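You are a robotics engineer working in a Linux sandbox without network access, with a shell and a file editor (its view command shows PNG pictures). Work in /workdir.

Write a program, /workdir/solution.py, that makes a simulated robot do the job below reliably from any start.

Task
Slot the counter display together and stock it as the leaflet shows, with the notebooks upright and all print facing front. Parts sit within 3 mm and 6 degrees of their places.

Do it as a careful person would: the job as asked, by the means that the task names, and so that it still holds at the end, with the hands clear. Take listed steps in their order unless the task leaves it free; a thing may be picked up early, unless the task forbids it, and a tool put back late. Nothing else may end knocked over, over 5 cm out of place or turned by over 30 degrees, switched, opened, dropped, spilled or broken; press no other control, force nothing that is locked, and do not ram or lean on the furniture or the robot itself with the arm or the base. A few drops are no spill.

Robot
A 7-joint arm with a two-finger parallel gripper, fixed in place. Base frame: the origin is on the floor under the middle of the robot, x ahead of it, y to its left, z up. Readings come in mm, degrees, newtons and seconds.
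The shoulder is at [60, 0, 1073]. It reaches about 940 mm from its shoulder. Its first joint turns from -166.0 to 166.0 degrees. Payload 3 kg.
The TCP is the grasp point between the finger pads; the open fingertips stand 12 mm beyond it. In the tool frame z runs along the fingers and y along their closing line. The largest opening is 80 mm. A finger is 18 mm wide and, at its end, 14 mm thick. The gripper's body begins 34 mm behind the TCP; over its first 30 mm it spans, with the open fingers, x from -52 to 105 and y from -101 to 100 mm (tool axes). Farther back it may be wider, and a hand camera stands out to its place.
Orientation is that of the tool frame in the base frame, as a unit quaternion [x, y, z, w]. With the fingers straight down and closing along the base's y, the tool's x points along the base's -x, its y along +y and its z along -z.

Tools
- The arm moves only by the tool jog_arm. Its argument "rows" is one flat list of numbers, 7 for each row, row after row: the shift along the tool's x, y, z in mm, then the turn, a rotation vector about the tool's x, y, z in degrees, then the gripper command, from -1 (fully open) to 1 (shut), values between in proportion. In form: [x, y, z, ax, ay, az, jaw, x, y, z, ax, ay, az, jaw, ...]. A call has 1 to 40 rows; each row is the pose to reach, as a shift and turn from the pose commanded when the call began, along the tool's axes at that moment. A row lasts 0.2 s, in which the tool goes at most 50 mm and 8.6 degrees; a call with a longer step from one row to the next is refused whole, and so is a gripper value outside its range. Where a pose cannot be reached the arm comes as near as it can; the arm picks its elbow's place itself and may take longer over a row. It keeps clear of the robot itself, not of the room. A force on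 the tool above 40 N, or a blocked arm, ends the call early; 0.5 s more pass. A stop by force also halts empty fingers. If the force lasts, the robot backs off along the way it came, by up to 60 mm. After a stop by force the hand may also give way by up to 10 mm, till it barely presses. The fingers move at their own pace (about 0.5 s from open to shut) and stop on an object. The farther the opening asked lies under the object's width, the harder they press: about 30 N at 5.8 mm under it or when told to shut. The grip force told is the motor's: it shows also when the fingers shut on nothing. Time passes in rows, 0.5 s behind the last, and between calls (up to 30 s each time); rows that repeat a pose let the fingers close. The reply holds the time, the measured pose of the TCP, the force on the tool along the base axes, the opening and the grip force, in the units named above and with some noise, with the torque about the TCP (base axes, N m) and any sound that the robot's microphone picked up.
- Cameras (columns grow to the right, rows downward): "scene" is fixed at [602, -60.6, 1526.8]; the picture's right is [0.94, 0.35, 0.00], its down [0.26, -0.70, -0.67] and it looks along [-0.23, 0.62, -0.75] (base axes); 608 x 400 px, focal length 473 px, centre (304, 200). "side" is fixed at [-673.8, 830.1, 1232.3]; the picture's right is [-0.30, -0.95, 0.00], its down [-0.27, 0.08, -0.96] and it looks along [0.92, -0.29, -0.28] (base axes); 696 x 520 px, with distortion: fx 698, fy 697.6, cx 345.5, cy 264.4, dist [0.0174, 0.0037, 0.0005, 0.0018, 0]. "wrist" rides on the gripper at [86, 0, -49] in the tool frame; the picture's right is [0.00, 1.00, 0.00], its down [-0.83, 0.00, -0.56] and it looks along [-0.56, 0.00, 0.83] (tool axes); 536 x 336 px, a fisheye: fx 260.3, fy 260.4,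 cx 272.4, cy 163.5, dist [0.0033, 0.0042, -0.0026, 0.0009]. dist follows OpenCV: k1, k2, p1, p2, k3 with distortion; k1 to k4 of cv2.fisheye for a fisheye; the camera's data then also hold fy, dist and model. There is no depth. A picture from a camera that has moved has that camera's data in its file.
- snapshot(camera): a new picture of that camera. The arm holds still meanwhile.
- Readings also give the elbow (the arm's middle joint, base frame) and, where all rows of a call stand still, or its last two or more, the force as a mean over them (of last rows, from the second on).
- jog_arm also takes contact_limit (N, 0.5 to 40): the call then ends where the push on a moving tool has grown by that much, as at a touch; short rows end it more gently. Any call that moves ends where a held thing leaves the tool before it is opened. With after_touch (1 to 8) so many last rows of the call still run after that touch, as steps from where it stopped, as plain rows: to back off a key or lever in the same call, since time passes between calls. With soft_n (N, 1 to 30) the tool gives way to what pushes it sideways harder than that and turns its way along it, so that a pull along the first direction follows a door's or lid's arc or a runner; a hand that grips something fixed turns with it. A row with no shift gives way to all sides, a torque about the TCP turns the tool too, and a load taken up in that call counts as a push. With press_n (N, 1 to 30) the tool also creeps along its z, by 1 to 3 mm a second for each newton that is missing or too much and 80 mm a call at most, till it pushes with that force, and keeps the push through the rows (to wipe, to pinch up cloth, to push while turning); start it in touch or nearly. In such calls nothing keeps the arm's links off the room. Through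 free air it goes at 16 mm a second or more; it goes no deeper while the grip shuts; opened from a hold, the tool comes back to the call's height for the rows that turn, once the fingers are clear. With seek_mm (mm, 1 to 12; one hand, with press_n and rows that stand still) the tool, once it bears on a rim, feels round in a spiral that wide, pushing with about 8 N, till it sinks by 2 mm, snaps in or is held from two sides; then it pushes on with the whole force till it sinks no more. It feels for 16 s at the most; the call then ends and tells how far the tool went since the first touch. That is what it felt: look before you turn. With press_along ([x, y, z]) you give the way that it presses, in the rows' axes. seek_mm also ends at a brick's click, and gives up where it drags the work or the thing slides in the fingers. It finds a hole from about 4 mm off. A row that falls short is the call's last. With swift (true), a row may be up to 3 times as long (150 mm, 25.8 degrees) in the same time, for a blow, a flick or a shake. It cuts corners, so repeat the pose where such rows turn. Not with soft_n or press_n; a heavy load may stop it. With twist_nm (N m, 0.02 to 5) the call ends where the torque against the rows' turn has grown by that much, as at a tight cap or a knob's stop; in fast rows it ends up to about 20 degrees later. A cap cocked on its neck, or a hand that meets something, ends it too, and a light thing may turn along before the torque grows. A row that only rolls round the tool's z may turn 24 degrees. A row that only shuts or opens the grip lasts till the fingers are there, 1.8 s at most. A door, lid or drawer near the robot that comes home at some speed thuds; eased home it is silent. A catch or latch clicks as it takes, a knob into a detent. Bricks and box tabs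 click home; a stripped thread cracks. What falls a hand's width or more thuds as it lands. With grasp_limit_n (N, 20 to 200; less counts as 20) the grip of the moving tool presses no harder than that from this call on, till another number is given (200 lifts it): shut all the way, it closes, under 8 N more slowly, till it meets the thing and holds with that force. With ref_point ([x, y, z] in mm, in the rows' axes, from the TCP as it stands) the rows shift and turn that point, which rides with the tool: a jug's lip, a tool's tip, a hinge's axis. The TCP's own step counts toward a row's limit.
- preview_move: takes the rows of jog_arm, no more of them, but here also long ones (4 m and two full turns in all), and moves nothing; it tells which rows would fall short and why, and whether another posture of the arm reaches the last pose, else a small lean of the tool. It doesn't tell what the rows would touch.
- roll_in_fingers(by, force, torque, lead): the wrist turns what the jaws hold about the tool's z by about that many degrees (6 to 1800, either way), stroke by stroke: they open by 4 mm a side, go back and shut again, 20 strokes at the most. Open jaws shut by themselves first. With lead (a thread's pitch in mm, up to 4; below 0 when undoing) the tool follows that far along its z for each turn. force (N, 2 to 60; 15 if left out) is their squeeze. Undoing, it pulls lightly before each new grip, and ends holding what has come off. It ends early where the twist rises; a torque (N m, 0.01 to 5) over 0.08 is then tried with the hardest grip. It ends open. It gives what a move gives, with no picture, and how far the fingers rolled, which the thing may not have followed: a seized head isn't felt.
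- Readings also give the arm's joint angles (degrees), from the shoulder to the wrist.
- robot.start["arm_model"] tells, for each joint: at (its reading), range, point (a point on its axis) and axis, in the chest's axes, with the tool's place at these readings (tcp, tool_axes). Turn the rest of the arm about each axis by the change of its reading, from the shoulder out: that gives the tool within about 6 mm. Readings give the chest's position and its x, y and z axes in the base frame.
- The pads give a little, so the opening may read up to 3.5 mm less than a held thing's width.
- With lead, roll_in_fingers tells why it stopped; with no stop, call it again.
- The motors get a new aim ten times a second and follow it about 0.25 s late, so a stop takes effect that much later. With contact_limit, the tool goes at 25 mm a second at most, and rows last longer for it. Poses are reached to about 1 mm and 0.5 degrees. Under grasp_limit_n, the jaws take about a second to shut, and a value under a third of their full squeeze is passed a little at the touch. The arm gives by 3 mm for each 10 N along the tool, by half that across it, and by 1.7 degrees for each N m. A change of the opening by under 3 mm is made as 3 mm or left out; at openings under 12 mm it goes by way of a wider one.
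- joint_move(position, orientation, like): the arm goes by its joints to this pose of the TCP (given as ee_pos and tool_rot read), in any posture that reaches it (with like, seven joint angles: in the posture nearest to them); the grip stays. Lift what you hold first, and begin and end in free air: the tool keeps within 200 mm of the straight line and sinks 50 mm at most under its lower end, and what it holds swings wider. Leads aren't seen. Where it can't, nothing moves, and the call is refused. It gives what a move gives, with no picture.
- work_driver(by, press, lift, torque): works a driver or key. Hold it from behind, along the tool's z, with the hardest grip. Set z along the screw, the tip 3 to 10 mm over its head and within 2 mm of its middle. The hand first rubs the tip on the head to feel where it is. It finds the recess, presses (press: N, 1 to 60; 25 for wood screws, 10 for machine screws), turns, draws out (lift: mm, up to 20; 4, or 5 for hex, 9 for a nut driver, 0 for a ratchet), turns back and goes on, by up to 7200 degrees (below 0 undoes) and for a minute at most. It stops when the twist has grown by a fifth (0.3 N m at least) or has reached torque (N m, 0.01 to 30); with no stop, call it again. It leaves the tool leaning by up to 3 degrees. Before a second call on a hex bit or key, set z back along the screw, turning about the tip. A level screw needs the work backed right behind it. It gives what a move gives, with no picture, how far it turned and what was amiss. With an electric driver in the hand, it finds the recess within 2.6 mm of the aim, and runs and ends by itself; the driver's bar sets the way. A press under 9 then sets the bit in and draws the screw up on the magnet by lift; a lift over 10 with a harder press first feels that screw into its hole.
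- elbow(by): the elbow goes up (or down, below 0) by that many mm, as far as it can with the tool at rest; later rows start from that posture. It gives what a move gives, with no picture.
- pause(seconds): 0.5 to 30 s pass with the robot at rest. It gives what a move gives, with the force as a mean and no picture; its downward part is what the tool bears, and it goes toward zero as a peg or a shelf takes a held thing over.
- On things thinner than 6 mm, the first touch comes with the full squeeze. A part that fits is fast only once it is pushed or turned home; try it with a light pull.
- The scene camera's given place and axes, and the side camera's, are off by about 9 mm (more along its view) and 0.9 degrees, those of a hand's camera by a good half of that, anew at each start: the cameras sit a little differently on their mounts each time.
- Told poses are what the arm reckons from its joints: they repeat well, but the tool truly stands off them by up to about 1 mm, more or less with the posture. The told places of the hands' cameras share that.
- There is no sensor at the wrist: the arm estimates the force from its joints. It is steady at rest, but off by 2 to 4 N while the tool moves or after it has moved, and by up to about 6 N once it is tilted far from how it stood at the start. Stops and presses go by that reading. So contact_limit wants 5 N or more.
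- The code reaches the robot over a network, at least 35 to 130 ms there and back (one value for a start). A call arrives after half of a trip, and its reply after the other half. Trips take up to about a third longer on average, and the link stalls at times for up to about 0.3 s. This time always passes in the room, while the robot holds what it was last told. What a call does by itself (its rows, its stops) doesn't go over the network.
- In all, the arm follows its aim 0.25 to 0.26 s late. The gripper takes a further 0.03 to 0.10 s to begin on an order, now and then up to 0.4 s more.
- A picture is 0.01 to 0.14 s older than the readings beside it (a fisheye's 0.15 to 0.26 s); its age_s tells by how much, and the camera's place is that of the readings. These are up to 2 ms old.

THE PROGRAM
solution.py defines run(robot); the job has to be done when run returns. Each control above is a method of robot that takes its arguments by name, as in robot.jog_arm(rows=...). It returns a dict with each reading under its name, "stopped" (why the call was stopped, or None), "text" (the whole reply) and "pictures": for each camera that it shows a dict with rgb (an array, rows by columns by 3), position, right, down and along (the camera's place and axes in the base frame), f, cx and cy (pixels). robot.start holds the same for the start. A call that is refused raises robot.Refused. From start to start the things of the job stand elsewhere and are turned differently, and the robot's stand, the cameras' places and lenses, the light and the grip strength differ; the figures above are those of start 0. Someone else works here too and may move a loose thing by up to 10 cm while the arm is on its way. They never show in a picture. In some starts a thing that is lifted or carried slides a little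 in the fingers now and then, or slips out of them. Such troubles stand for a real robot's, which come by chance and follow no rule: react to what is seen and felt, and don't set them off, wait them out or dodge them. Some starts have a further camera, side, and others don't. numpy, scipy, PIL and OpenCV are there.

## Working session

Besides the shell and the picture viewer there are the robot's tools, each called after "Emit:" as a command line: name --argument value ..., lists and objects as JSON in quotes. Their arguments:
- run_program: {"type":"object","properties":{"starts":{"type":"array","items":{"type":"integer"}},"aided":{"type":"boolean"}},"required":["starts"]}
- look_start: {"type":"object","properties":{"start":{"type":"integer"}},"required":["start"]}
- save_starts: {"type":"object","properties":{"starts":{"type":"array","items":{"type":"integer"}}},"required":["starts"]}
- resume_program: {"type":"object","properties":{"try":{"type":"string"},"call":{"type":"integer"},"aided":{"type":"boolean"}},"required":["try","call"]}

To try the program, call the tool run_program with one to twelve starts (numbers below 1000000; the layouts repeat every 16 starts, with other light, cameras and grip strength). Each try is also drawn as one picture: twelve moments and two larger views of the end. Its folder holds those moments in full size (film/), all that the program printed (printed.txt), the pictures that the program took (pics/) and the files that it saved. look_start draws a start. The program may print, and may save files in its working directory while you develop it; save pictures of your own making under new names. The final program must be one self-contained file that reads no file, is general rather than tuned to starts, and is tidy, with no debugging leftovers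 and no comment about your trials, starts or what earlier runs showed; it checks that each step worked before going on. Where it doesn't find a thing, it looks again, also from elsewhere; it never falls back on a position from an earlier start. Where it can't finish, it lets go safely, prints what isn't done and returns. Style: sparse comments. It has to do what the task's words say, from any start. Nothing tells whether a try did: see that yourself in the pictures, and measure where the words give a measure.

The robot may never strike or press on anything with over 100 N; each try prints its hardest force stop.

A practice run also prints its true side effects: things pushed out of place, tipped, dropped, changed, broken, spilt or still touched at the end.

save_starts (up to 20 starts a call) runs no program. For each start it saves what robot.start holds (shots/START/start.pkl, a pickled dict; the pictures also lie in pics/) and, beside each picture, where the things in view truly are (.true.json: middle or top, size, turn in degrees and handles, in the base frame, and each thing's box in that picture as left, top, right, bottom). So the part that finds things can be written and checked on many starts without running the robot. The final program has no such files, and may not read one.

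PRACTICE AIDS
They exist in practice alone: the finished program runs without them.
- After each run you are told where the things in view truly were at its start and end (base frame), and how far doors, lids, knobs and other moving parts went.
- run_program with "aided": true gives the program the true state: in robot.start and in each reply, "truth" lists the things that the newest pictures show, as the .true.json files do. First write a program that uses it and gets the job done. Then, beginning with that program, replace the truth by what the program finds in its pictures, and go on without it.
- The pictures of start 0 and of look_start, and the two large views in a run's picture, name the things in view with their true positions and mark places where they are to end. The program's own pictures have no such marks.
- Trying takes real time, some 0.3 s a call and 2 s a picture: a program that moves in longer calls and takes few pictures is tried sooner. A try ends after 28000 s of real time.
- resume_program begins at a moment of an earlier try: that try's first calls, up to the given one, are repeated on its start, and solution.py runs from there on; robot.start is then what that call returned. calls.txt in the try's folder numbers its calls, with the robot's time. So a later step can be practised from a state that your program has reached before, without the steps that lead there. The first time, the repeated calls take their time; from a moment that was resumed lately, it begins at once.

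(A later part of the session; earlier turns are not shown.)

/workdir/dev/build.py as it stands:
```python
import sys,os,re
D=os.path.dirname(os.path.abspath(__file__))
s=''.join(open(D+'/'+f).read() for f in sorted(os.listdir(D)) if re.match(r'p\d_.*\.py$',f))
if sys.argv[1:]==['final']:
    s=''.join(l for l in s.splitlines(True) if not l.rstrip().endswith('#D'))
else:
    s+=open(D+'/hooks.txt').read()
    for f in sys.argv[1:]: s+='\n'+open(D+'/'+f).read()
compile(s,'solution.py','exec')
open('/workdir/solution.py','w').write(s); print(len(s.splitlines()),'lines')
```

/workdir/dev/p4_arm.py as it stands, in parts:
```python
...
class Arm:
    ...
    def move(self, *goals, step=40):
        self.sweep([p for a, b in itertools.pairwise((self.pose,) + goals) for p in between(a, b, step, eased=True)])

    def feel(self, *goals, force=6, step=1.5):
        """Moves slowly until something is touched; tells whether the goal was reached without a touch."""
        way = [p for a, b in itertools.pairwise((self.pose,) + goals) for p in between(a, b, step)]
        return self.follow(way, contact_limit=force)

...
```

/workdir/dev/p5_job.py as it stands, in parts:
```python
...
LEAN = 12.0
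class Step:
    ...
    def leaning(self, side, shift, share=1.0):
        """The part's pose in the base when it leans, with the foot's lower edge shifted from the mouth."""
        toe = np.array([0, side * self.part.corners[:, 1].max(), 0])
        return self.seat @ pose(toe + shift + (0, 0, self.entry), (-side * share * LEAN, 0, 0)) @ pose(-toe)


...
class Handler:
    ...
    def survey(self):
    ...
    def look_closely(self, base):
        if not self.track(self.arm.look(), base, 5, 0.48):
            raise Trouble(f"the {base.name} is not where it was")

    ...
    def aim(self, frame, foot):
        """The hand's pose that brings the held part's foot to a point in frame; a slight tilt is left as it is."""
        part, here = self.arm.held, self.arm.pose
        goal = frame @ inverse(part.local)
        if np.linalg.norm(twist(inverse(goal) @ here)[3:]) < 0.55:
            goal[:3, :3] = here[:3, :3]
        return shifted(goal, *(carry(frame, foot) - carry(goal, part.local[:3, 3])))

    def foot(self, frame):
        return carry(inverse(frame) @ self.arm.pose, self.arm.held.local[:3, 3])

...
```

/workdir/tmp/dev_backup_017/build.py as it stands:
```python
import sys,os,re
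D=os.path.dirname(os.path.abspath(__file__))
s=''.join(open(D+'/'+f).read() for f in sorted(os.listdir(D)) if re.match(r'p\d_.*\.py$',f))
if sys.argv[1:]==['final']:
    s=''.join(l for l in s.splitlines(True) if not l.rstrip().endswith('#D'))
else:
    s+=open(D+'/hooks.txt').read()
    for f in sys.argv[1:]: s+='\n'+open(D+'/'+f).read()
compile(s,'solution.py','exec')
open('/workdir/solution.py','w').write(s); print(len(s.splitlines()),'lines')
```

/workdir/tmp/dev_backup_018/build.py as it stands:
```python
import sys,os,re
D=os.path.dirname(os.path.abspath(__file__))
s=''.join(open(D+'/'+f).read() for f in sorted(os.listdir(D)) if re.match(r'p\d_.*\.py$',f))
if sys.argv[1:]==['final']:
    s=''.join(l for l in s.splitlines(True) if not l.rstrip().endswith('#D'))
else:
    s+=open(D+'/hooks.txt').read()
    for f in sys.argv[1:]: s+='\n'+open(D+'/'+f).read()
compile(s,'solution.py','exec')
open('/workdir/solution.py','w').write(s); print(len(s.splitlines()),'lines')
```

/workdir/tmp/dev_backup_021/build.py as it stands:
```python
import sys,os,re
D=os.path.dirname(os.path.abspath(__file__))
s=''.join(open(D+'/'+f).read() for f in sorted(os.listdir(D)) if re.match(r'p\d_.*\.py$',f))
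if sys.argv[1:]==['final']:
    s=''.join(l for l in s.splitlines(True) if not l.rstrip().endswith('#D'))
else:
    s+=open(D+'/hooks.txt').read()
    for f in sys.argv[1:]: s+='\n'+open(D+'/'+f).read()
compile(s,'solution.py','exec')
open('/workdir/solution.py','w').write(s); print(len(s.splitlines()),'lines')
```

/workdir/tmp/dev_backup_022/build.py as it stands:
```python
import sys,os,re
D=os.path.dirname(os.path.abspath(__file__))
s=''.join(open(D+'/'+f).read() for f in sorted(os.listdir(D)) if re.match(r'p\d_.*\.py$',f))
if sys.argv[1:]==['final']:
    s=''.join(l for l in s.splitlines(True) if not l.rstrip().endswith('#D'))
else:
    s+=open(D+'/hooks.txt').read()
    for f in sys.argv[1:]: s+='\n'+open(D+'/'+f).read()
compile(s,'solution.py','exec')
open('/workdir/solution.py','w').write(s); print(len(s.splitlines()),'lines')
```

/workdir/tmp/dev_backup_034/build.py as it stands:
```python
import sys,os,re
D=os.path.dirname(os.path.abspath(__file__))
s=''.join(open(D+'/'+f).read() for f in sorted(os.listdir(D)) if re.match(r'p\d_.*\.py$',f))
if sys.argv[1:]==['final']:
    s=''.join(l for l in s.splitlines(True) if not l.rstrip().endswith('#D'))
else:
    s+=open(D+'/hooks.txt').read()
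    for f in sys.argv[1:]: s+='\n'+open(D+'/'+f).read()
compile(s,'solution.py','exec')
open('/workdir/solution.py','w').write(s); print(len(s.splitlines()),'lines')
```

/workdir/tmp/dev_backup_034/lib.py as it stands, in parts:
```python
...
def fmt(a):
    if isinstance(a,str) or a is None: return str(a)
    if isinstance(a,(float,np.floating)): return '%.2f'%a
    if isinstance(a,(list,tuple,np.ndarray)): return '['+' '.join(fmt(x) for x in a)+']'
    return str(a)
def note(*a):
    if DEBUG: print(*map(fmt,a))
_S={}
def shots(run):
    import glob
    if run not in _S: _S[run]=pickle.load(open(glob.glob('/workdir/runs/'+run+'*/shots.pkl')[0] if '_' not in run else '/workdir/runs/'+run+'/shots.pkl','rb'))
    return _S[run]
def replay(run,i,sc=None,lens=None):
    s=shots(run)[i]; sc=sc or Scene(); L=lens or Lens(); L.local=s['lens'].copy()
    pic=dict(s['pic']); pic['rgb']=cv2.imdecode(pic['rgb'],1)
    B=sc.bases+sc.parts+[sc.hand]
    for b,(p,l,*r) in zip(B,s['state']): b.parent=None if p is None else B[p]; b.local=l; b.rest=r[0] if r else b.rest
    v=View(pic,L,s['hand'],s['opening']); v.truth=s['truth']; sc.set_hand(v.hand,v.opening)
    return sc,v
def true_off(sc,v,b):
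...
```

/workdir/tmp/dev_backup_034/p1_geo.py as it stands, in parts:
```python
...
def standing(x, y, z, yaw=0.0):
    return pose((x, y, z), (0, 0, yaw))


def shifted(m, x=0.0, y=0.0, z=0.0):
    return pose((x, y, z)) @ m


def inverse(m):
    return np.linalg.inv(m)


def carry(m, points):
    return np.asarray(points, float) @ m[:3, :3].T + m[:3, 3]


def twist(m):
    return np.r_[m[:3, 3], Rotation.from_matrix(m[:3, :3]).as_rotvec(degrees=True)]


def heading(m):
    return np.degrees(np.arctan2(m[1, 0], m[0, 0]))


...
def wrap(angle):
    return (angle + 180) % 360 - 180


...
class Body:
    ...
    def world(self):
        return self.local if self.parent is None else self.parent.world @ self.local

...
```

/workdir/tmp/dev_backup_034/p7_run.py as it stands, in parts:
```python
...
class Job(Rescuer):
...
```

View /workdir/tmp/a.png

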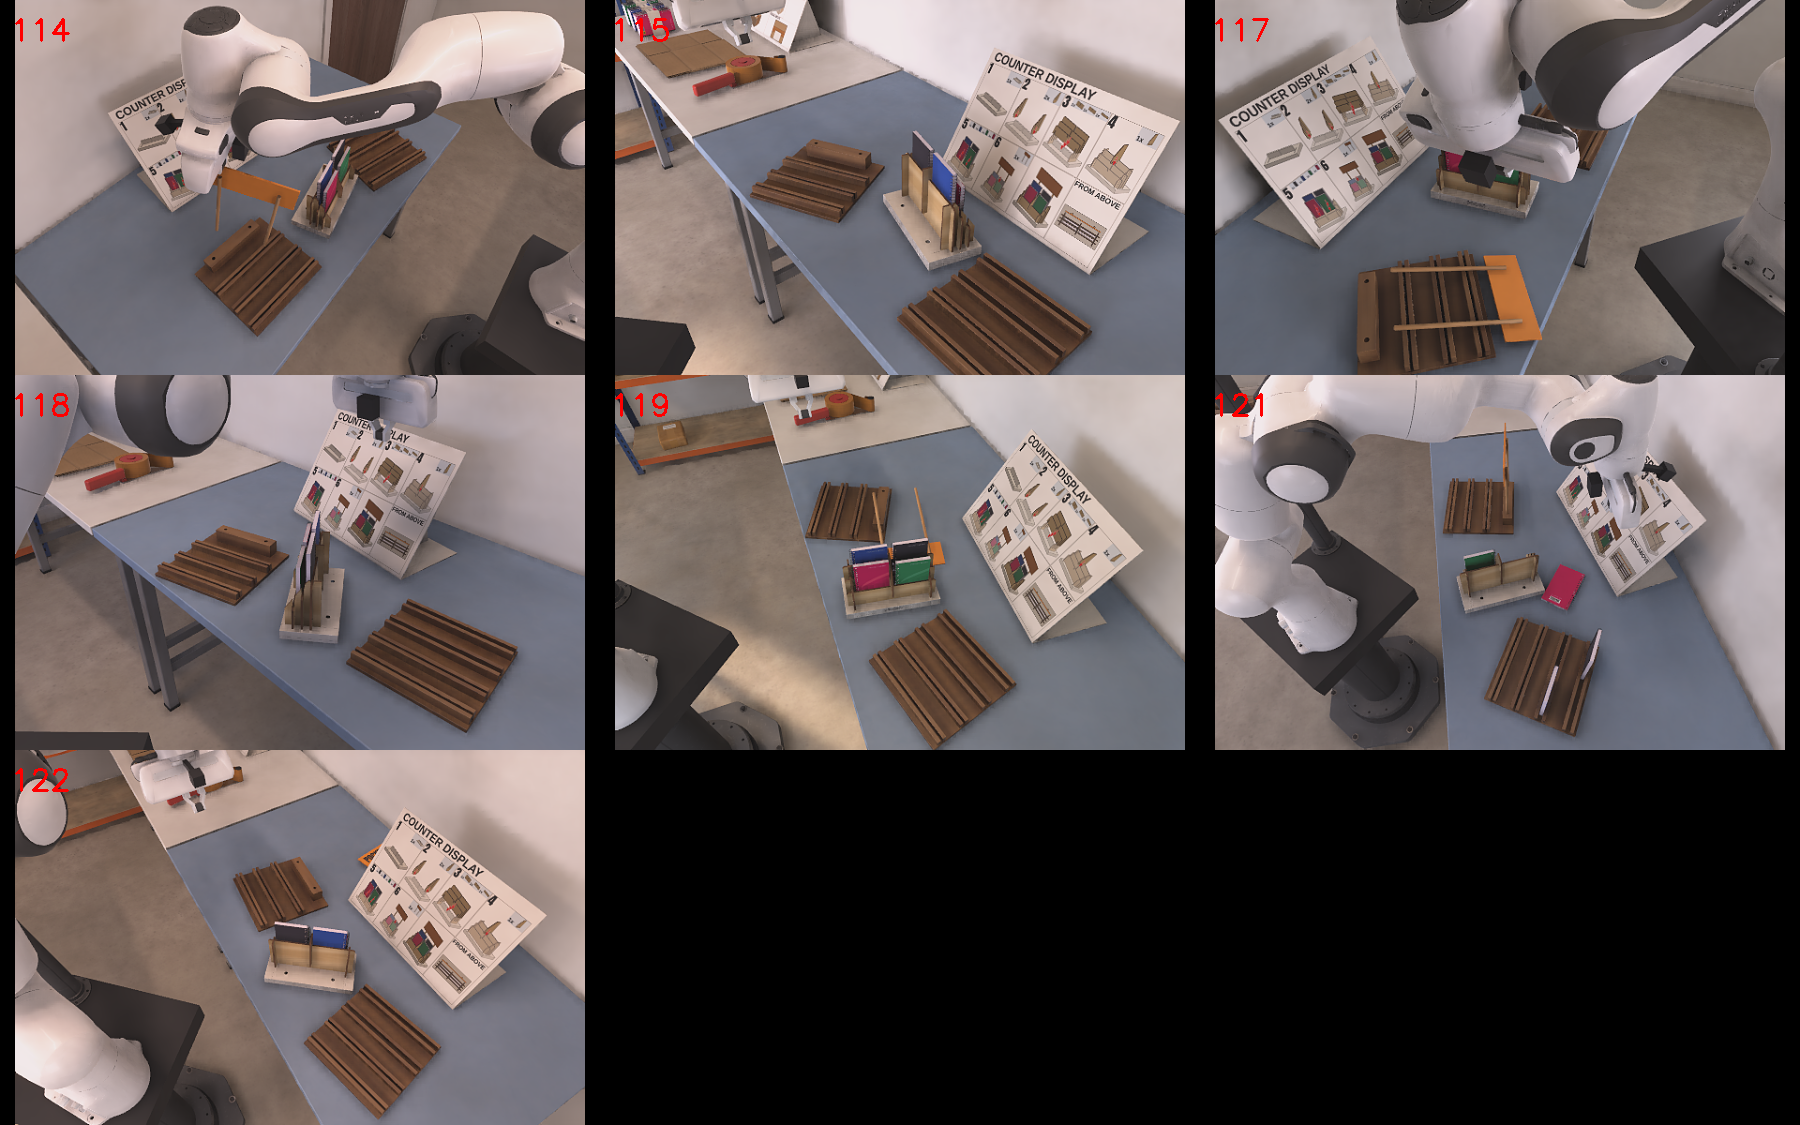

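```bash
cd /workdir/runs; for d in 0[0-3]*; do [ -f $d/notes.txt ] || continue; n=$(grep -c "^=====" $d/notes.txt); x=$(grep -c "^X drop" $d/notes.txt); s=$(grep "slipped out" $d/notes.txt | sed 's/trouble the //; s/ has slipped.*//' | tr '\n' ','); l=$(awk '$1=="slide" && $2>3.5 {printf "%s ", $2}' $d/notes.txt); echo "$d steps=$n forced=$x slips=[$s] slides=[$l]"; done | awk '{split($2,a,"="); if (a[2]>=5) print}' | cut -c1-170
```

```text
009_start1 steps=11 forced=0 slips=[] slides=[]
009_start5 steps=11 forced=0 slips=[] slides=[]
011_start18 steps=6 forced=0 slips=[] slides=[]
011_start19 steps=11 forced=0 slips=[] slides=[[[0.84 [[0.69 [[0.78 [[0.59 [[0.51 [[0.55 [[0.47 [[0.92 [[0.28 [[0.74 [[0.46 [[0.46 ]
011_start20 steps=11 forced=0 slips=[] slides=[[[0.67 [[0.68 [[0.70 [[0.61 [[0.60 ]
011_start22 steps=11 forced=0 slips=[] slides=[[[0.82 [[0.56 ]
011_start23 steps=11 forced=0 slips=[] slides=[[[0.87 [[0.82 ]
011_start27 steps=11 forced=0 slips=[] slides=[[[0.80 ]
011_start30 steps=11 forced=0 slips=[] slides=[[[0.18 [[0.62 [[0.75 ]
014_start10 steps=6 forced=0 slips=[] slides=[]
014_start1005 steps=16 forced=0 slips=[] slides=[20.58 20.93 21.60 20.16 ]
014_start16 steps=7 forced=0 slips=[] slides=[31.08 ]
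014_start18 steps=6 forced=0 slips=[] slides=[]
014_start28 steps=15 forced=0 slips=[] slides=[20.47 ]
014_start30 steps=11 forced=0 slips=[] slides=[]
014_start35 steps=13 forced=0 slips=[] slides=[]
014_start38 steps=6 forced=0 slips=[] slides=[]
014_start41 steps=6 forced=0 slips=[divider,] slides=[]
015_start10 steps=11 forced=0 slips=[] slides=[]
015_start1005 steps=12 forced=0 slips=[] slides=[11.04 ]
015_start16 steps=11 forced=0 slips=[] slides=[]
015_start18 steps=11 forced=0 slips=[] slides=[]
015_start23 steps=11 forced=0 slips=[] slides=[]
015_start24 steps=11 forced=0 slips=[] slides=[]
015_start27 steps=9 forced=0 slips=[red notebook,] slides=[]
015_start28 steps=12 forced=0 slips=[] slides=[17.62 ]
015_start30 steps=11 forced=0 slips=[] slides=[]
015_start35 steps=11 forced=0 slips=[] slides=[]
015_start38 steps=12 forced=0 slips=[black notebook,] slides=[23.85 ]
015_start41 steps=5 forced=0 slips=[medium cross board,] slides=[]
016_start1 steps=6 forced=6 slips=[] slides=[]
016_start14 steps=6 forced=6 slips=[] slides=[]
016_start15 steps=6 forced=5 slips=[] slides=[]
016_start4 steps=6 forced=6 slips=[] slides=[]
016_start5 steps=6 forced=5 slips=[] slides=[]
016_start9 steps=5 forced=5 slips=[] slides=[]
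018_start1 steps=13 forced=2 slips=[low cross board,green notebook,] slides=[]
018_start10 steps=7 forced=1 slips=[side board,] slides=[]
018_start3 steps=11 forced=0 slips=[] slides=[]
018_start5 steps=6 forced=1 slips=[tall cross board,] slides=[]
018_start6 steps=6 forced=1 slips=[side board,] slides=[]
018_start9 steps=8 forced=2 slips=[side board,tall cross board,] slides=[17.48 ]
034_start100 steps=11 forced=0 slips=[] slides=[]
034_start101 steps=12 forced=0 slips=[] slides=[]
034_start102 steps=11 forced=0 slips=[] slides=[]
034_start103 steps=11 forced=0 slips=[] slides=[]
034_start104 steps=11 forced=0 slips=[] slides=[]
034_start105 steps=19 forced=0 slips=[low cross board,low cross board,medium cross board,] slides=[19.05 ]
034_start106 steps=11 forced=0 slips=[] slides=[]
034_start107 steps=11 forced=0 slips=[] slides=[]
034_start108 steps=11 forced=0 slips=[] slides=[]
034_start109 steps=11 forced=0 slips=[] slides=[]
034_start110 steps=12 forced=0 slips=[] slides=[]
034_start111 steps=17 forced=0 slips=[] slides=[18.69 ]
035_start112 steps=13 forced=1 slips=[header,] slides=[]
035_start113 steps=13 forced=1 slips=[header,] slides=[]
035_start114 steps=12 forced=1 slips=[header,] slides=[]
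035_start115 steps=12 forced=1 slips=[header,] slides=[]
035_start116 steps=18 forced=1 slips=[side board,header,] slides=[9.50 19.68 ]
035_start117 steps=13 forced=2 slips=[blue notebook,header,] slides=[]
035_start118 steps=14 forced=2 slips=[blue notebook,header,] slides=[]
035_start119 steps=13 forced=2 slips=[tall cross board,header,] slides=[]
035_start120 steps=18 forced=2 slips=[green notebook,header,] slides=[]
035_start121 steps=13 forced=3 slips=[side board,low cross board,low cross board,red notebook,] slides=[]
035_start122 steps=12 forced=1 slips=[header,] slides=[]
035_start123 steps=13 forced=2 slips=[low cross board,header,] slides=[]
```

```bash
cd /workdir/dev; sed -n '1,/===== low/p' ../runs/035_start112/notes.txt | grep -v "^stop\|^way\|^travel\|^find\|^fit" | cut -c1-210 | head -70; grep -A3 "^scoop" ../runs/035_start116/notes.txt | cut -c1-220
```

```text
look 0 call 3 t 4.90 [236.82 489.24 1130.26]
look 1 call 5 t 7.80 [457.29 335.05 1129.94]
look 2 call 7 t 10.70 [569.81 91.09 1129.98]
look 3 call 9 t 16.10 [407.04 539.26 1048.57]
look 4 call 12 t 20.80 [443.34 518.17 1139.44]
look 5 call 14 t 24.50 [472.99 492.85 1050.23]
look 6 call 17 t 29.30 [427.71 504.22 1049.36]
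lens [-2.79 -0.50 4.81 0.27 -0.04 0.26] [[0.90 0.97] [0.99 0.96] [0.93 0.96] [0.99 0.94]]
found plinth [443.89 519.04 44.65]
found book holder [591.53 334.55 -65.70]
found board holder [303.74 706.92 -15.80]
found leaflet [605.05 703.01 -45.11]
===== side board 29.30
choose side board 9.95 0
look 7 call 21 t 49.30 [489.26 341.84 1074.56]
TRUTH 7 header off [1.00 -2.30 0.00] tilt 1
track book holder [-0.58 -0.13 -0.02] 0.87 967 [0.71 0.49 0.28 0.93 0.95 0.91 0.89 0.96]
look 8 call 23 t 52.70 [488.77 344.20 884.94]
TRUTH 8 red notebook off [2.80 -0.70 -0.50] tilt 0
track book holder [0.15 0.19 -0.10] 0.89 1135 [0.74 0.82 0.54 0.98 0.93 0.82 0.98 0.00]
part [-0.15 0.30 0.02 0.13 -0.04 -0.04]
taken [0.06 -0.48 0.53 -0.12 0.14 0.04] 34.60 [29.20 22.60 9.10 127.40 -6.90 30.40 -70.60]
look 9 call 31 t 70.00 [380.03 450.13 892.71]
TRUTH 9 blue notebook off [2.00 -1.40 -0.50] tilt 0
track plinth [-0.10 -0.56 0.05] 0.92 543 [0.92]
look 10 call 33 t 71.40 [379.05 448.06 892.49]
track plinth [-0.07 0.15 0.01] 0.93 555 [0.93]
hover [0.53 5.59 55.96 -0.19 -0.13 -0.23]
toe [0 0] [-0.76 0.33 13.78] [0.00 0.50 -0.80]
toe [1.20 0] [1.57 0.45 13.68] [1.50 0.30 -1.00]
toe [-1.20 0] [-0.26 0.12 13.54] [-0.40 0.60 0.90]
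toe [0 1] [0.79 0.63 13.18] [1.90 2.20 -0.20]
toe [0 -1] [0.25 -0.39 14.45] [0.00 0.30 -0.60]
toe [2.40 0.50] [2.68 0.27 14.01] [0.70 0.30 -1.40]
toe [-2.40 -0.50] [-2.66 -0.25 14.37] [1.80 0.30 -1.10]
toe [2.40 -0.80] [2.68 -0.62 14.08] [-0.40 -2.20 2.80]
toe [-2.40 0.80] [-1.89 0.74 12.65] [2.10 -0.30 -1.10]
trouble the side board does not go in
===== side board 176.30
look 11 call 76 t 183.90 [483.26 341.86 894.21]
track book holder [0.05 -0.36 -0.00] 0.88 1068 [0.67 0.40 0.98 0.96 0.91 0.94 0.00]
look 12 call 78 t 185.60 [483.22 340.40 895.04]
TRUTH 12 side board off [-2.60 -0.80 0.50] tilt 2
track book holder [-0.29 0.30 0.04] 0.89 1048 [0.70 0.73 0.98 0.95 0.90 0.93 0.00]
hover [0.59 -6.40 58.53 -0.02 0.03 -0.09]
slide 0.13 4.00
toe [0 0] [-0.15 -0.30 15.97] [0.30 0.00 -0.70]
toe [1.20 0] [1.01 -0.04 15.44] [0.30 1.50 -1.10]
toe [-1.20 0] [-1.21 -0.21 15.71] [1.40 -0.30 -1.60]
toe [0 1] [-0.21 0.63 15.78] [1.10 -0.20 -1.70]
toe [0 -1] [-0.53 -2.63 8.44] [0.50 0.50 -0.10]
insert [-0.53 -2.63] [-1.17 -1.86 0.18] [0.20 -0.10 -0.25] [-0.10 0.00 -1.60]
look 13 call 108 t 261.50 [425.90 412.46 1044.46]
TRUTH 13 book holder off [1.00 -2.90 -0.00] tilt 0; side board off [1.20 -3.20 -0.00] tilt 0; divider off [1.20 -3.10 -0.60] tilt 0; green notebook off [0.40 -3.30 -0.80] tilt 0; red notebook off [0.80 -3.30 -0
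look 14 call 111 t 266.40 [427.41 303.65 1045.39]
look 15 call 114 t 271.10 [534.04 281.28 1044.79]
look 16 call 117 t 276.10 [535.33 385.34 1045.64]
track plinth [-0.82 0.83 -0.15] 0.87 277 [0.87]
track book holder [0.33 -2.76 0.14] 0.83 1181 [0.74 0.82 0.88 0.73 0.95 0.52 0.95]
expected 0.76 [-4.54 -2.94 0.20 -0.55 0.11 -0.99]
plan ready book holder [-0.00 -0.00 1.00]
choose side board 9.70 0
look 17 call 121 t 283.40 [484.05 346.22 1074.77]
TRUTH 17 book holder off [0.70 -0.20 -0.00] tilt 0; side board off [0.90 -0.90 0.30] tilt 0; side board off [0.70 -0.60 -0.00] tilt 0; red notebook off [1.80 -0.90 -0.60] tilt 0
track book holder [-0.33 0.43 0.15] 0.86 903 [0.70 0.59 0.32 0.91 0.93 0.96 0.87 0.95]
look 18 call 123 t 286.80 [484.87 347.33 884.12]
track book holder [0.03 -0.29 -0.18] 0.90 1084 [0.75 0.90 0.42 0.98 0.93 0.85 0.98 0.00]
part [-0.17 -0.00 0.04 -0.11 -0.04 -0.01]
taken [0.06 0.91 0.08 0.34 0.01 0.04] 35.00 [27.60 22.70 11.10 127.70 -8.70 30.10 -68.90]
look 19 call 131 t 304.60 [379.16 449.21 891.69]
scoop [46.10 21.80 -8.10 166.00 -9.80 -31.50 -86.10] [201.90 131.00 1336.10] [201.01 131.49 1337.11] 387.55
stop out of reach [352.70 253.50 781.80] [-0.10 0.90 0.50]
trouble out of reach
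===== side board 451.30
--
scoop [55.50 23.10 -18.70 165.60 -17.20 -32.60 -78.50] [193.10 145.80 1333.00] [201.18 133.13 1336.20] 387.31
stop out of reach [352.20 253.50 779.00] [0.50 0.80 0.20]
trouble out of reach
===== side board 524.20
--
scoop [19.80 24.40 -9.20 135.40 89.90 16.70 -30.20] [257.10 57.10 1327.00] [260.79 25.29 1329.85] 495.77
taken [-1.54 0.87 0.49 -0.16 0.32 -0.32] 44.50 [24.20 22.00 -10.20 132.20 73.70 15.90 -9.60]
travel 257.37 2 2
look 85 call 323 t 714.30 [513.98 287.60 998.25]
```

```bash
cd /workdir/dev; cat > t40.py <<'EOF'
from lib import *
import glob,lib
for d in sorted(glob.glob('/workdir/runs/03[45]_*')):
    run=os.path.basename(d); S=shots(run); o=run[-3:]
    last=None
    for i,s in enumerate(S[:30]):
        st=s['state']
        for k in (4,5):
            if st[k][0]==15 and (last is None or last!=k):
                # second look while held
                j=i+1 if S[i+1]['state'][k][0]==15 else i
                sc,v=replay(run,j); b=sc.parts[k-4]
                T=v.truth['things'] if isinstance(v.truth,dict) else v.truth
                off=true_off(sc,v,b)@b.world[:3,:3]; po=true_off(sc,v,sc.plinth)@b.world[:3,:3]
                c=carry(b.world,b.middle)
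                t=min([t for t in T if t['name']=='side board'],key=lambda t:np.linalg.norm(t['centre']-c),default={})
                o+='  | %s pl %s tilt %s yaw %.0f hold %s'%(fmt(off.round(1)),fmt(po[:2].round(1)),t.get('tilt'),wrap(t.get('yaw',0)-heading(b.world)),fmt(inverse(b.local)[[0,2,0],[3,3,0]].round(0)))
                last=k
    print(o.replace('.00','').replace('0 ',' ')); lib._S.clear()
EOF
python t40.py
```

```text
10  | [1 0.1 -0.20] pl [-0.4 0.30] tilt  yaw - hold [8 88 1]  | [-0.1 1 -0.50] pl [-0.2 -0.30] tilt  yaw - hold [8 88 1]
101  | [0.1 -0.5 0.10] pl [-1.1 -0.10] tilt  yaw  hold [8 88 1]  | [-0.3 0.4 0.40] pl [-0.9 -0.20] tilt  yaw  hold [8 89 1]
102  | [1 -0.7 -0.70] pl [1.8 1] tilt  yaw  hold [8 87 1]  | [1.6 -0.1 -0.30] pl [0.9 -0.40] tilt  yaw - hold [7 87 1]
103  | [-1.8 0.1 0.30] pl [-0.7 -0.30] tilt 1 yaw  hold [8 89 -1]  | [-1.9 -0.2 -0.20] pl [0.8 -0.50] tilt  yaw - hold [8 88 1]
104  | [- 0.4 -0.40] pl [0.2 1.20] tilt  yaw - hold [8 87 -1]  | [0.7 0.9 -1] pl [0.6 0.80] tilt  yaw - hold [8 87 1]
105  | [-0.1 -0.1 -0.50] pl [-0.4 -0.80] tilt  yaw - hold [8 87 1]  | [-0.4 0.1 0.10] pl [-0.8 -0.50] tilt  yaw  hold [8 88 1]
106  | [0.2 -0.8 -0.20] pl [-0.2 0] tilt  yaw  hold [8 89 1]  | [-0.1 -1 0.30] pl [-0.4 -0.50] tilt  yaw - hold [8 88 1]
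107  | [0.9 0.8 -0.30] pl [0.3 0.80] tilt  yaw  hold [8 87 1]  | [0.8 0.6 0.40] pl [0.1 1.30] tilt  yaw  hold [7 89 1]
108  | [1 0.9 -1.10] pl [1.3 1.10] tilt  yaw - hold [8 88 1]  | [0.5 0.6 -0.80] pl [1.2 1.50] tilt  yaw  hold [8 89 1]
109  | [0.4 0.5 -0.30] pl [0.1 0.90] tilt  yaw - hold [14 10 1]  | [0.7 0.8 -0.20] pl [0.3 0.80] tilt  yaw - hold [8 88 1]
11  | [0.4 -0.1 0.10] pl [-0.3 0.60] tilt  yaw - hold [8 88 1]  | [-0.3 -0.6 -0.60] pl [-0.4 0.90] tilt  yaw - hold [7 88 1]
111  | [-1.9 -0.1 -0.10] pl [-1.5 -0] tilt 1 yaw  hold [7 89 1]  | [0.1 -0.5 -0.10] pl [-1.7 -0] tilt  yaw  hold [7 88 1]
112  | [0.4 0.8 0] pl [-0.3 0.60] tilt  yaw - hold [8 89 1]  | [0.7 0.5 0.40] pl [0.2 0.60] tilt  yaw  hold [8 88 1]
113  | [-1.7 -0.3 -0.60] pl [-1.5 -0.20] tilt  yaw  hold [7 88 -1]  | [-1.3 0.3 -0.60] pl [-0.8 0.30] tilt  yaw - hold [8 88 1]
114  | [1.4 -1 -0.40] pl [0.2 -1.20] tilt  yaw - hold [9 88 1]  | [1.1 -0.7 -0.50] pl [1.6 -1.20] tilt  yaw  hold [8 88 1]
115  | [ -0.1 0.10] pl [0.2 -0.10] tilt  yaw  hold [7 88 1]  | [-0.1 0.7 0.10] pl [0.7 -0.20] tilt  yaw - hold [9 88 1]
116
117  | [0.7 0.4 0] pl [-0.6 0.40] tilt  yaw  hold [8 88 1]  | [0.1 0.2 0.60] pl [-0.2 -0.20] tilt  yaw - hold [8 89 1]
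118  | [1.1 0.3 -0.30] pl [1 0.80] tilt  yaw  hold [8 88 1]  | [-0.2 0.4 -0.20] pl [1.3 0.30] tilt 1 yaw - hold [8 89 1]
119  | [0.8 0.1 0.10] pl [0.6 -0.30] tilt  yaw  hold [8 88 -1]  | [1.1  0.20] pl [1.2 -0.60] tilt  yaw - hold [8 88 1]
12  | [-0.5 0.6 0.50] pl [-0.3 1.10] tilt  yaw  hold [8 88 -1]  | [0.8 0.8 -0.70] pl [0.5 0.90] tilt 1 yaw - hold [8 88 1]
121  | [1.2 -0.9 0.30] pl [0.3 -1.40] tilt  yaw - hold [8 88 1]  | [1 -1.4 -0.10] pl [0.9 -1.60] tilt  yaw - hold [8 88 1]
122  | [0.3 0.4 0.10] pl [-1.7 0] tilt  yaw  hold [8 88 1]  | [-0.1 0.3 0.10] pl [-0.7 0] tilt  yaw - hold [8 88 1]
123  | [0.2 - -0.60] pl [-0.2 -0.10] tilt  yaw  hold [8 89 1]  | [-0.2 0.7 -0.10] pl [0.2 0.30] tilt  yaw  hold [8 88 1]
```

```bash
cd /workdir/dev; sed -n '/^hover/,/does not go in/p' ../runs/035_start112/notes.txt | head -28 | sed 's/: the force on the tool changed.*as the tool got//' | cut -c1-150; sed -n 30,50p ../runs/035_start112/calls.txt | cut -c1-200; for s in 034_start110 034_start109 035_start121; do echo $s; grep -B3 "^toe.*1[345]\.[0-9]*\] " ../runs/$s/notes.txt | sed 's/: the force on the tool changed.*as the tool got//' | cut -c1-120 | head -24; done
```

```text
hover [0.53 5.59 55.96 -0.19 -0.13 -0.23]
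stop stopped in row 15 [376.30 444.00 849.70] [0.00 0.50 -0.80]
toe [0 0] [-0.76 0.33 13.78] [0.00 0.50 -0.80]
stop stopped in row 17 [375.90 446.90 849.80] [1.50 0.30 -1.00]
toe [1.20 0] [1.57 0.45 13.68] [1.50 0.30 -1.00]
stop stopped in row 16 [377.00 446.20 849.60] [-0.40 0.60 0.90]
toe [-1.20 0] [-0.26 0.12 13.54] [-0.40 0.60 0.90]
stop stopped in row 20 [377.20 447.40 849.40] [1.90 2.20 -0.20]
toe [0 1] [0.79 0.63 13.18] [1.90 2.20 -0.20]
stop stopped in row 12 [374.60 443.90 850.10] [0.00 0.30 -0.60]
toe [0 -1] [0.25 -0.39 14.45] [0.00 0.30 -0.60]
stop stopped in row 15 [374.50 446.00 850.00] [0.70 0.30 -1.40]
toe [2.40 0.50] [2.68 0.27 14.01] [0.70 0.30 -1.40]
stop stopped in row 21 [381.20 446.00 850.70] [1.80 0.30 -1.10]
toe [-2.40 -0.50] [-2.66 -0.25 14.37] [1.80 0.30 -1.10]
stop stopped in row 15 [375.30 446.60 850.10] [-0.40 -2.20 2.80]
toe [2.40 -0.80] [2.68 -0.62 14.08] [-0.40 -2.20 2.80]
stop stopped in row 13 [369.90 436.00 847.50] [2.20 0.80 -1.60]
stop stopped in row 21 [380.20 446.00 849.00] [2.10 -0.30 -1.10]
toe [-2.40 0.80] [-1.89 0.74 12.65] [2.10 -0.30 -1.10]
trouble the side board does not go in
hover [0.59 -6.40 58.53 -0.02 0.03 -0.09]
stop stopped in row 31 [482.60 340.80 852.80] [1.00 1.70 -0.40]
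stop stopped in row 4 [482.70 340.90 852.80] [0.90 1.00 -0.60]
slide 0.13 4.00
stop stopped in row 19 [482.10 340.30 852.00] [0.30 0.00 -0.70]
toe [0 0] [-0.15 -0.30 15.97] [0.30 0.00 -0.70]
stop stopped in row 10 [476.10 336.60 850.60] [0.30 1.50 -1.10]
30 70.0 s jog_arm
31 70.1 s snapshot
32 71.4 s jog_arm
33 71.5 s snapshot
34 72.6 s jog_arm
35 78.6 s jog_arm
36 81.4 s jog_arm
37 84.6 s jog_arm
38 88.2 s jog_arm
39 89.4 s jog_arm
40 91.4 s jog_arm
41 94.6 s jog_arm
42 98.6 s jog_arm
43 99.8 s jog_arm
44 102.0 s jog_arm
45 105.0 s jog_arm
46 108.8 s jog_arm
47 110.0 s jog_arm
48 112.2 s jog_arm
49 115.4 s jog_arm
50 119.9 s jog_arm
034_start110
hover [-0.03 -5.02 56.64 0.09 0.14 -0.24]
stop stopped in row 9 [238.70 381.20 848.70] [-1.50 -1.80 2.40]
stop stopped in row 2 [239.10 381.20 848.50] [-1.50 -4.00 2.50]
toe [0 0] [-0.05 1.76 14.46] [-1.50 -4.00 2.50]
stop stopped in row 6 [240.00 380.20 848.60] [0.20 -1.40 0.50]
stop stopped in row 12 [244.60 384.90 849.60] [-1.90 -2.50 3.50]
toe [1.20 0] [0.28 1.04 14.32] [-1.90 -2.50 3.50]
--
toe [-1.20 0] [-1.75 -1.06 10.64] [1.60 -1.20 2.40]
stop stopped in row 10 [240.20 380.90 848.90] [-2.30 -1.40 4.90]
stop stopped in row 2 [240.40 381.00 848.80] [-2.00 -2.00 4.50]
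toe [0 1] [0.33 2.70 14.83] [-2.00 -2.00 4.50]
stop stopped in row 8 [238.40 380.40 848.60] [-3.10 -0.80 3.90]
stop stopped in row 2 [238.40 380.40 848.40] [-2.50 -1.60 2.50]
toe [0 -1] [0.13 0.52 14.32] [-2.50 -1.60 2.50]
stop stopped in row 8 [241.40 379.70 848.70] [-1.20 -2.70 4.80]
stop stopped in row 2 [242.30 380.10 848.80] [-1.20 -0.60 3.70]
toe [2.40 0.50] [2.88 2.46 14.55] [-1.20 -0.60 3.70]
stop stopped in row 8 [237.80 382.60 848.50] [-1.10 -1.90 4.20]
stop stopped in row 2 [237.60 382.90 848.40] [-0.90 -0.90 2.40]
toe [-2.40 -0.50] [-2.04 1.71 14.33] [-0.90 -0.90 2.40]
--
hover [-1.38 -5.68 55.70 -0.03 0.36 -0.01]
stop stopped in row 7 [238.20 379.40 848.20] [0.70 -0.50 -0.40]
034_start109
stop stopped in row 11 [441.50 390.90 856.30] [-0.80 0.20 -1.50]
toe [0 0] [0.51 0.34 9.72] [-0.80 0.20 -1.50]
stop stopped in row 13 [442.00 390.00 860.20] [-0.70 1.00 -0.50]
toe [1.20 0] [0.75 1.99 13.53] [-0.70 1.00 -0.50]
stop stopped in row 11 [443.70 390.40 860.00] [0.60 -0.20 -0.80]
toe [-1.20 0] [-0.84 1.92 13.46] [0.60 -0.20 -0.80]
035_start121
hover [0.54 -4.53 56.13 0.33 -0.04 0.08]
stop stopped in row 6 [241.10 347.90 848.40] [-0.60 -1.50 0.90]
stop stopped in row 12 [246.90 351.30 849.40] [-2.10 -1.50 5.10]
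toe [0 0] [-0.47 1.32 14.23] [-2.10 -1.50 5.10]
stop stopped in row 9 [242.40 346.50 848.20] [-0.60 -2.30 5.30]
stop stopped in row 2 [242.90 346.80 848.20] [-1.20 -1.90 5.40]
toe [1.20 0] [1.32 2.14 14.18] [-1.20 -1.90 5.40]
```

```bash
cd /workdir/dev; python mkres.py 035_start112 10; cat > x9.txt <<'EOF'
def x_run(self):
    self.survey()
    self.sure_hold = True
    arm, sc = self.arm, self.scene
    step = self.steps[0]; part = step.part; base = step.base
    note("=====", "x", 0)
    half = 2
    def probe(x, y, yaw, depth=0, reach=2):
        global LEAN
        arm.move(self.aim(base.world @ step.seat, step.hover), step=8)
        self.look_closely(base)
        frame = base.world @ step.seat
        side = np.sign(step.beside[1])
        spin = step.seat @ standing(0, 0, 0, yaw) @ inverse(step.seat)
        first, *rest = (base.world @ spin @ step.leaning(side, (x, y + side * across, z - depth), share) @ inverse(part.local)
                        for across, z, share in ((-half, 4, 1), (-half, -2, 1), (reach, -3, 1), (reach, -5, 0), (0, -7, 0)))
        arm.move(first, step=8)
        a = arm.feel(rest[0], force=10, step=1); f0, F0 = self.foot(frame), np.array(arm.reading["wrist_force"]) @ frame[:3, :3]
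        b = arm.feel(rest[1], force=10, step=1); f1, F1 = self.foot(frame), np.array(arm.reading["wrist_force"]) @ frame[:3, :3]
        c = arm.feel(*rest[2:], force=8, step=2.5)
        note("end", (x, y, yaw, depth, reach), a, f0, F0, b, f1, F1, c, self.foot(frame), base.world[:2, 3], heading(base.world))
        arm.move(shifted(arm.pose, z=16), step=4)
    for a in ((0, 0, 0), (0, 0, 0.8), (0, 0, -0.8), (0, 0, 0, 1), (0, 0, 0, 0, 4), (0, 0, 0), (0, -1.5, 0, 0, 4), (0, 0, 0.8), (0, 0, -0.8), (0, 0, 0)):
        probe(*a)
    arm.held = None


Job.run = x_run
EOF
python build.py resume.txt x9.txt
```

```text
resume at call 32
2375 lines
```

Emit:
resume_program --try "035_start112" --call 32 --aided true

```text
start 112: the program ran to its end; ended at 218 s after 71 calls; force stops 0; side effects: display side0 is still touched; picture: runs/036_start112/film.png
truly, at the start (base frame, mm): display plinth middle [444.0, 518.0, 766.0], turned 45.0 degrees; side board middle [485.0, 350.0, 807.0], turned -66.0 degrees; side board middle [533.0, 244.0, 807.0], turned -66.0 degrees; low cross board middle [279.0, 619.0, 772.0], turned -16.0 degrees; medium cross board middle [294.0, 672.0, 785.0], turned -16.0 degrees; tall cross board middle [311.0, 730.0, 798.0], turned -16.0 degrees; divider middle [559.0, 319.0, 800.0], turned -66.0 degrees; display notebook middle [697.0, 318.0, 811.0], turned -66.0 degrees; display notebook middle [591.0, 396.0, 811.0], turned -66.0 degrees; display notebook middle [637.0, 292.0, 811.0], turned -66.0 degrees; display notebook middle [650.0, 422.0, 811.0], turned -66.0 degrees; header sign middle [328.0, 789.0, 870.0], turned -16.0 degrees; book holder middle [591.0, 333.0, 752.0], turned -66.0 degrees
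truly, at the end (base frame, mm): display plinth middle [440.0, 513.0, 766.0], turned 45.0 degrees; side board middle [379.0, 432.0, 836.0], turned 134.0 degrees; side board middle [533.0, 244.0, 807.0], turned -66.0 degrees; low cross board middle [279.0, 619.0, 772.0], turned -16.0 degrees; medium cross board middle [294.0, 672.0, 785.0], turned -16.0 degrees; tall cross board middle [311.0, 730.0, 798.0], turned -16.0 degrees; divider middle [559.0, 319.0, 800.0], turned -66.0 degrees; display notebook middle [697.0, 318.0, 811.0], turned -66.0 degrees; display notebook middle [591.0, 396.0, 811.0], turned -66.0 degrees; display notebook middle [637.0, 292.0, 811.0], turned -66.0 degrees; display notebook middle [650.0, 422.0, 811.0], turned -66.0 degrees; header sign middle [328.0, 789.0, 870.0], turned -16.0 degrees; book holder middle [591.0, 333.0, 752.0], turned -66.0 degrees; board holder middle [304.0, 706.0, 760.0], turned -16.0 degrees; leaflet middle [673.0, 766.0, 873.0], turned -45.0 degrees
x end [0 0 0 0 2] True [-0.20 -2.43 14.27] [0.49 0.36 1.90] True [-0.20 -0.78 14.05] [-1.68 -2.41 7.70] False [0.06 0.02 13.48] [444.19 518.81] 44.71
x end [0 0 0.80 0 2] True [-0.11 -2.01 14.35] [-1.92 1.76 6.10] True [-0.01 -0.71 14.03] [-2.40 -0.01 8.80] False [0.35 -0.62 14.16] [443.96 518.76] 44.71
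x end [0 0 -0.80 0 2] True [0.12 -2.05 14.14] [-0.71 -0.15 3.80] True [-0.17 -0.34 13.71] [-2.54 -1.29 8.90] False [-0.13 -0.33 14.21] [444.00 518.50] 44.70
x end [0 0 0 1 2] True [0.14 -2.62 14.38] [-0.29 0.85 4.30] True [-0.06 -0.79 13.91] [1.00 -1.69 9.10] False [-0.12 -0.63 13.81] [444.12 518.62] 44.68
x end [0 0 0 0 4] True [0.77 -1.95 13.86] [-1.56 0.27 2.60] True [0.26 1.29 12.47] [2.07 -2.89 1.70] True [-0.72 3.92 4.23] [444.03 518.85] 44.67
x end [0 0 0 0 2] True [-0.28 -2.34 14.33] [-0.71 -0.00 1.60] True [0.17 -0.97 13.71] [-1.05 -2.34 6.50] False [0.48 -0.08 13.49] [442.00 515.99] 44.84
x end [0 -1.50 0 0 4] True [-0.75 -4.76 14.44] [-0.36 1.34 3.80] True [0.36 0.32 13.43] [-0.84 -2.69 5.10] False [1.02 1.13 10.71] [442.27 515.78] 44.77
x end [0 0 0.80 0 2] True [-0.08 -2.14 14.25] [0.15 -0.99 2.70] True [0.55 -0.16 13.57] [0.87 -4.52 5.10] False [0.69 -0.39 13.80] [440.44 513.66] 44.75
x end [0 0 -0.80 0 2] True [0.01 -2.39 14.21] [-2.76 -0.08 3.00] True [0.03 -0.29 13.67] [-0.84 -2.41 6.30] False [0.18 0.63 14.17] [440.02 513.40] 44.73
x end [0 0 0 0 2] True [-0.23 -2.34 14.40] [0.56 0.14 2.60] True [0.13 -0.11 13.61] [-0.27 -2.69 4.40] False [0.23 -0.67 13.93] [440.14 513.52] 44.72
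x end 71 calls 11 pictures 218.20 s; real 250.29 cpu 1.96
```

```bash
cd /workdir/dev; cat > x9.txt <<'EOF'
def x_run(self):
    self.survey()
    self.sure_hold = True
    arm, sc = self.arm, self.scene
    step = self.steps[0]; part = step.part; base = step.base
    note("=====", "x", 0)
    half = 2
    def probe(x, y, z0, z1, reach, r2, r3):
        arm.move(self.aim(base.world @ step.seat, step.hover), step=8)
        was = base.world
        self.look_closely(base)
        frame = base.world @ step.seat
        side = np.sign(step.beside[1])
        first, *rest = (base.world @ step.leaning(side, (x, y + side * across, z), share) @ inverse(part.local)
                        for across, z, share in ((-half, 4, 1), (-half, z0, 1), (reach, z1, 1), (r2, -5, 0), (r3, -7, 0)))
        arm.move(first, step=8)
        b = arm.feel(*rest[:2], force=10, step=1); f1, F1 = self.foot(frame), np.array(arm.reading["wrist_force"]) @ frame[:3, :3]
        c = arm.feel(*rest[2:], force=8, step=2.5)
        note("end", "moved", twist(inverse(was) @ base.world)[[0, 1, 5]].round(1), (x, y, z0, z1, reach, r2, r3), b, f1.round(1), F1.round(), c, self.foot(frame).round(1))
        arm.move(shifted(arm.pose, z=16), step=4)
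    for a in [(0, 0, -2, -3, 2, 2, 0)] * 2 + [(0, 0, -2, -2.5, 3.5, 2.5, 1.5)] * 3 + [(0, 0, -1.5, -2, 4, 2, 1)] * 3 + [(0, 0, -2, -3, 4.5, 2.5, 2)] * 3 + [(0, 0, -2, -3, 2, 2, 0)]:
        probe(*a)
    arm.held = None


Job.run = x_run
EOF
python build.py resume.txt x9.txt
```

```text
2373 lines
```

Emit:
resume_program --try "035_start112" --call 32

```text
start 112: the program ran to its end; ended at 268 s after 73 calls; force stops 0; side effects: display side0 is still touched; picture: runs/037_start112/film.png
truly, at the start (base frame, mm): display plinth middle [444.0, 518.0, 766.0], turned 45.0 degrees; side board middle [485.0, 350.0, 807.0], turned -66.0 degrees; side board middle [533.0, 244.0, 807.0], turned -66.0 degrees; low cross board middle [279.0, 619.0, 772.0], turned -16.0 degrees; medium cross board middle [294.0, 672.0, 785.0], turned -16.0 degrees; tall cross board middle [311.0, 730.0, 798.0], turned -16.0 degrees; divider middle [559.0, 319.0, 800.0], turned -66.0 degrees; display notebook middle [697.0, 318.0, 811.0], turned -66.0 degrees; display notebook middle [591.0, 396.0, 811.0], turned -66.0 degrees; display notebook middle [637.0, 292.0, 811.0], turned -66.0 degrees; display notebook middle [650.0, 422.0, 811.0], turned -66.0 degrees; header sign middle [328.0, 789.0, 870.0], turned -16.0 degrees; book holder middle [591.0, 333.0, 752.0], turned -66.0 degrees
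truly, at the end (base frame, mm): display plinth middle [420.0, 488.0, 766.0], turned 46.0 degrees; side board middle [362.0, 406.0, 836.0], turned 137.0 degrees; side board middle [533.0, 244.0, 807.0], turned -66.0 degrees; low cross board middle [279.0, 619.0, 772.0], turned -16.0 degrees; medium cross board middle [294.0, 672.0, 785.0], turned -16.0 degrees; tall cross board middle [311.0, 730.0, 798.0], turned -16.0 degrees; divider middle [559.0, 319.0, 800.0], turned -66.0 degrees; display notebook middle [697.0, 318.0, 811.0], turned -66.0 degrees; display notebook middle [591.0, 396.0, 811.0], turned -66.0 degrees; display notebook middle [637.0, 292.0, 811.0], turned -66.0 degrees; display notebook middle [650.0, 422.0, 811.0], turned -66.0 degrees; header sign middle [328.0, 789.0, 870.0], turned -16.0 degrees; book holder middle [591.0, 333.0, 752.0], turned -66.0 degrees; board holder middle [304.0, 706.0, 760.0], turned -16.0 degrees
x end moved [0.20 0.20 0.00] [0 0 -2 -3 2 2 0] True [0.40 -0.20 13.60] [0.00 -2.00 3.00] True [0.10 2.10 5.20]
x end moved [-2.50 -0.10 0.20] [0 0 -2 -3 2 2 0] True [0.90 0.20 12.30] [0.00 -3.00 -1.00] True [-0.50 2.10 6.00]
x end moved [-2.70 -0.50 0.20] [0 0 -2 -2.50 3.50 2.50 1.50] True [0.90 2.50 13.00] [-1.00 -4.00 -1.00] True [-0.40 3.40 5.20]
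x end moved [-3.50 -0.60 0.30] [0 0 -2 -2.50 3.50 2.50 1.50] True [0.00 0.80 13.10] [1.00 -4.00 2.00] True [-0.30 3.60 5.00]
x end moved [-3.70 -0.40 0.00] [0 0 -2 -2.50 3.50 2.50 1.50] True [0.50 1.80 12.90] [-1.00 -3.00 -0.00] True [-0.30 3.50 5.80]
x end moved [-4.40 -0.60 0.10] [0 0 -1.50 -2 4 2 1] True [-0.20 2.70 13.30] [-1.00 -3.00 2.00] True [0.00 3.00 6.50]
x end moved [-3.40 -0.40 0.10] [0 0 -1.50 -2 4 2 1] True [-0.50 3.20 13.30] [-1.00 -3.00 1.00] True [-0.10 2.50 5.50]
x end moved [-2.80 0.30 0.10] [0 0 -1.50 -2 4 2 1] True [0.10 2.00 13.80] [0.00 -3.00 1.00] True [-0.30 2.90 4.90]
x end moved [-3.20 -0.70 0.20] [0 0 -2 -3 4.50 2.50 2] True [-0.00 2.30 13.00] [0.00 -3.00 -0.00] True [0.10 3.50 5.30]
x end moved [-3.70 -0.20 -0.10] [0 0 -2 -3 4.50 2.50 2] True [0.70 2.60 12.90] [-0.00 -5.00 1.00] True [-0.80 4.10 5.40]
x end moved [-3.80 -0.30 0.50] [0 0 -2 -3 4.50 2.50 2] True [0.20 2.30 13.30] [0.00 -3.00 1.00] True [-0.70 4.70 4.10]
x end moved [-4.10 -0.20 0.20] [0 0 -2 -3 2 2 0] True [0.00 -0.00 14.50] [-1.00 -3.00 4.00] False [0.50 0.10 13.80]
x end 73 calls 13 pictures 268.30 s; real 372.95 cpu 2.52
```

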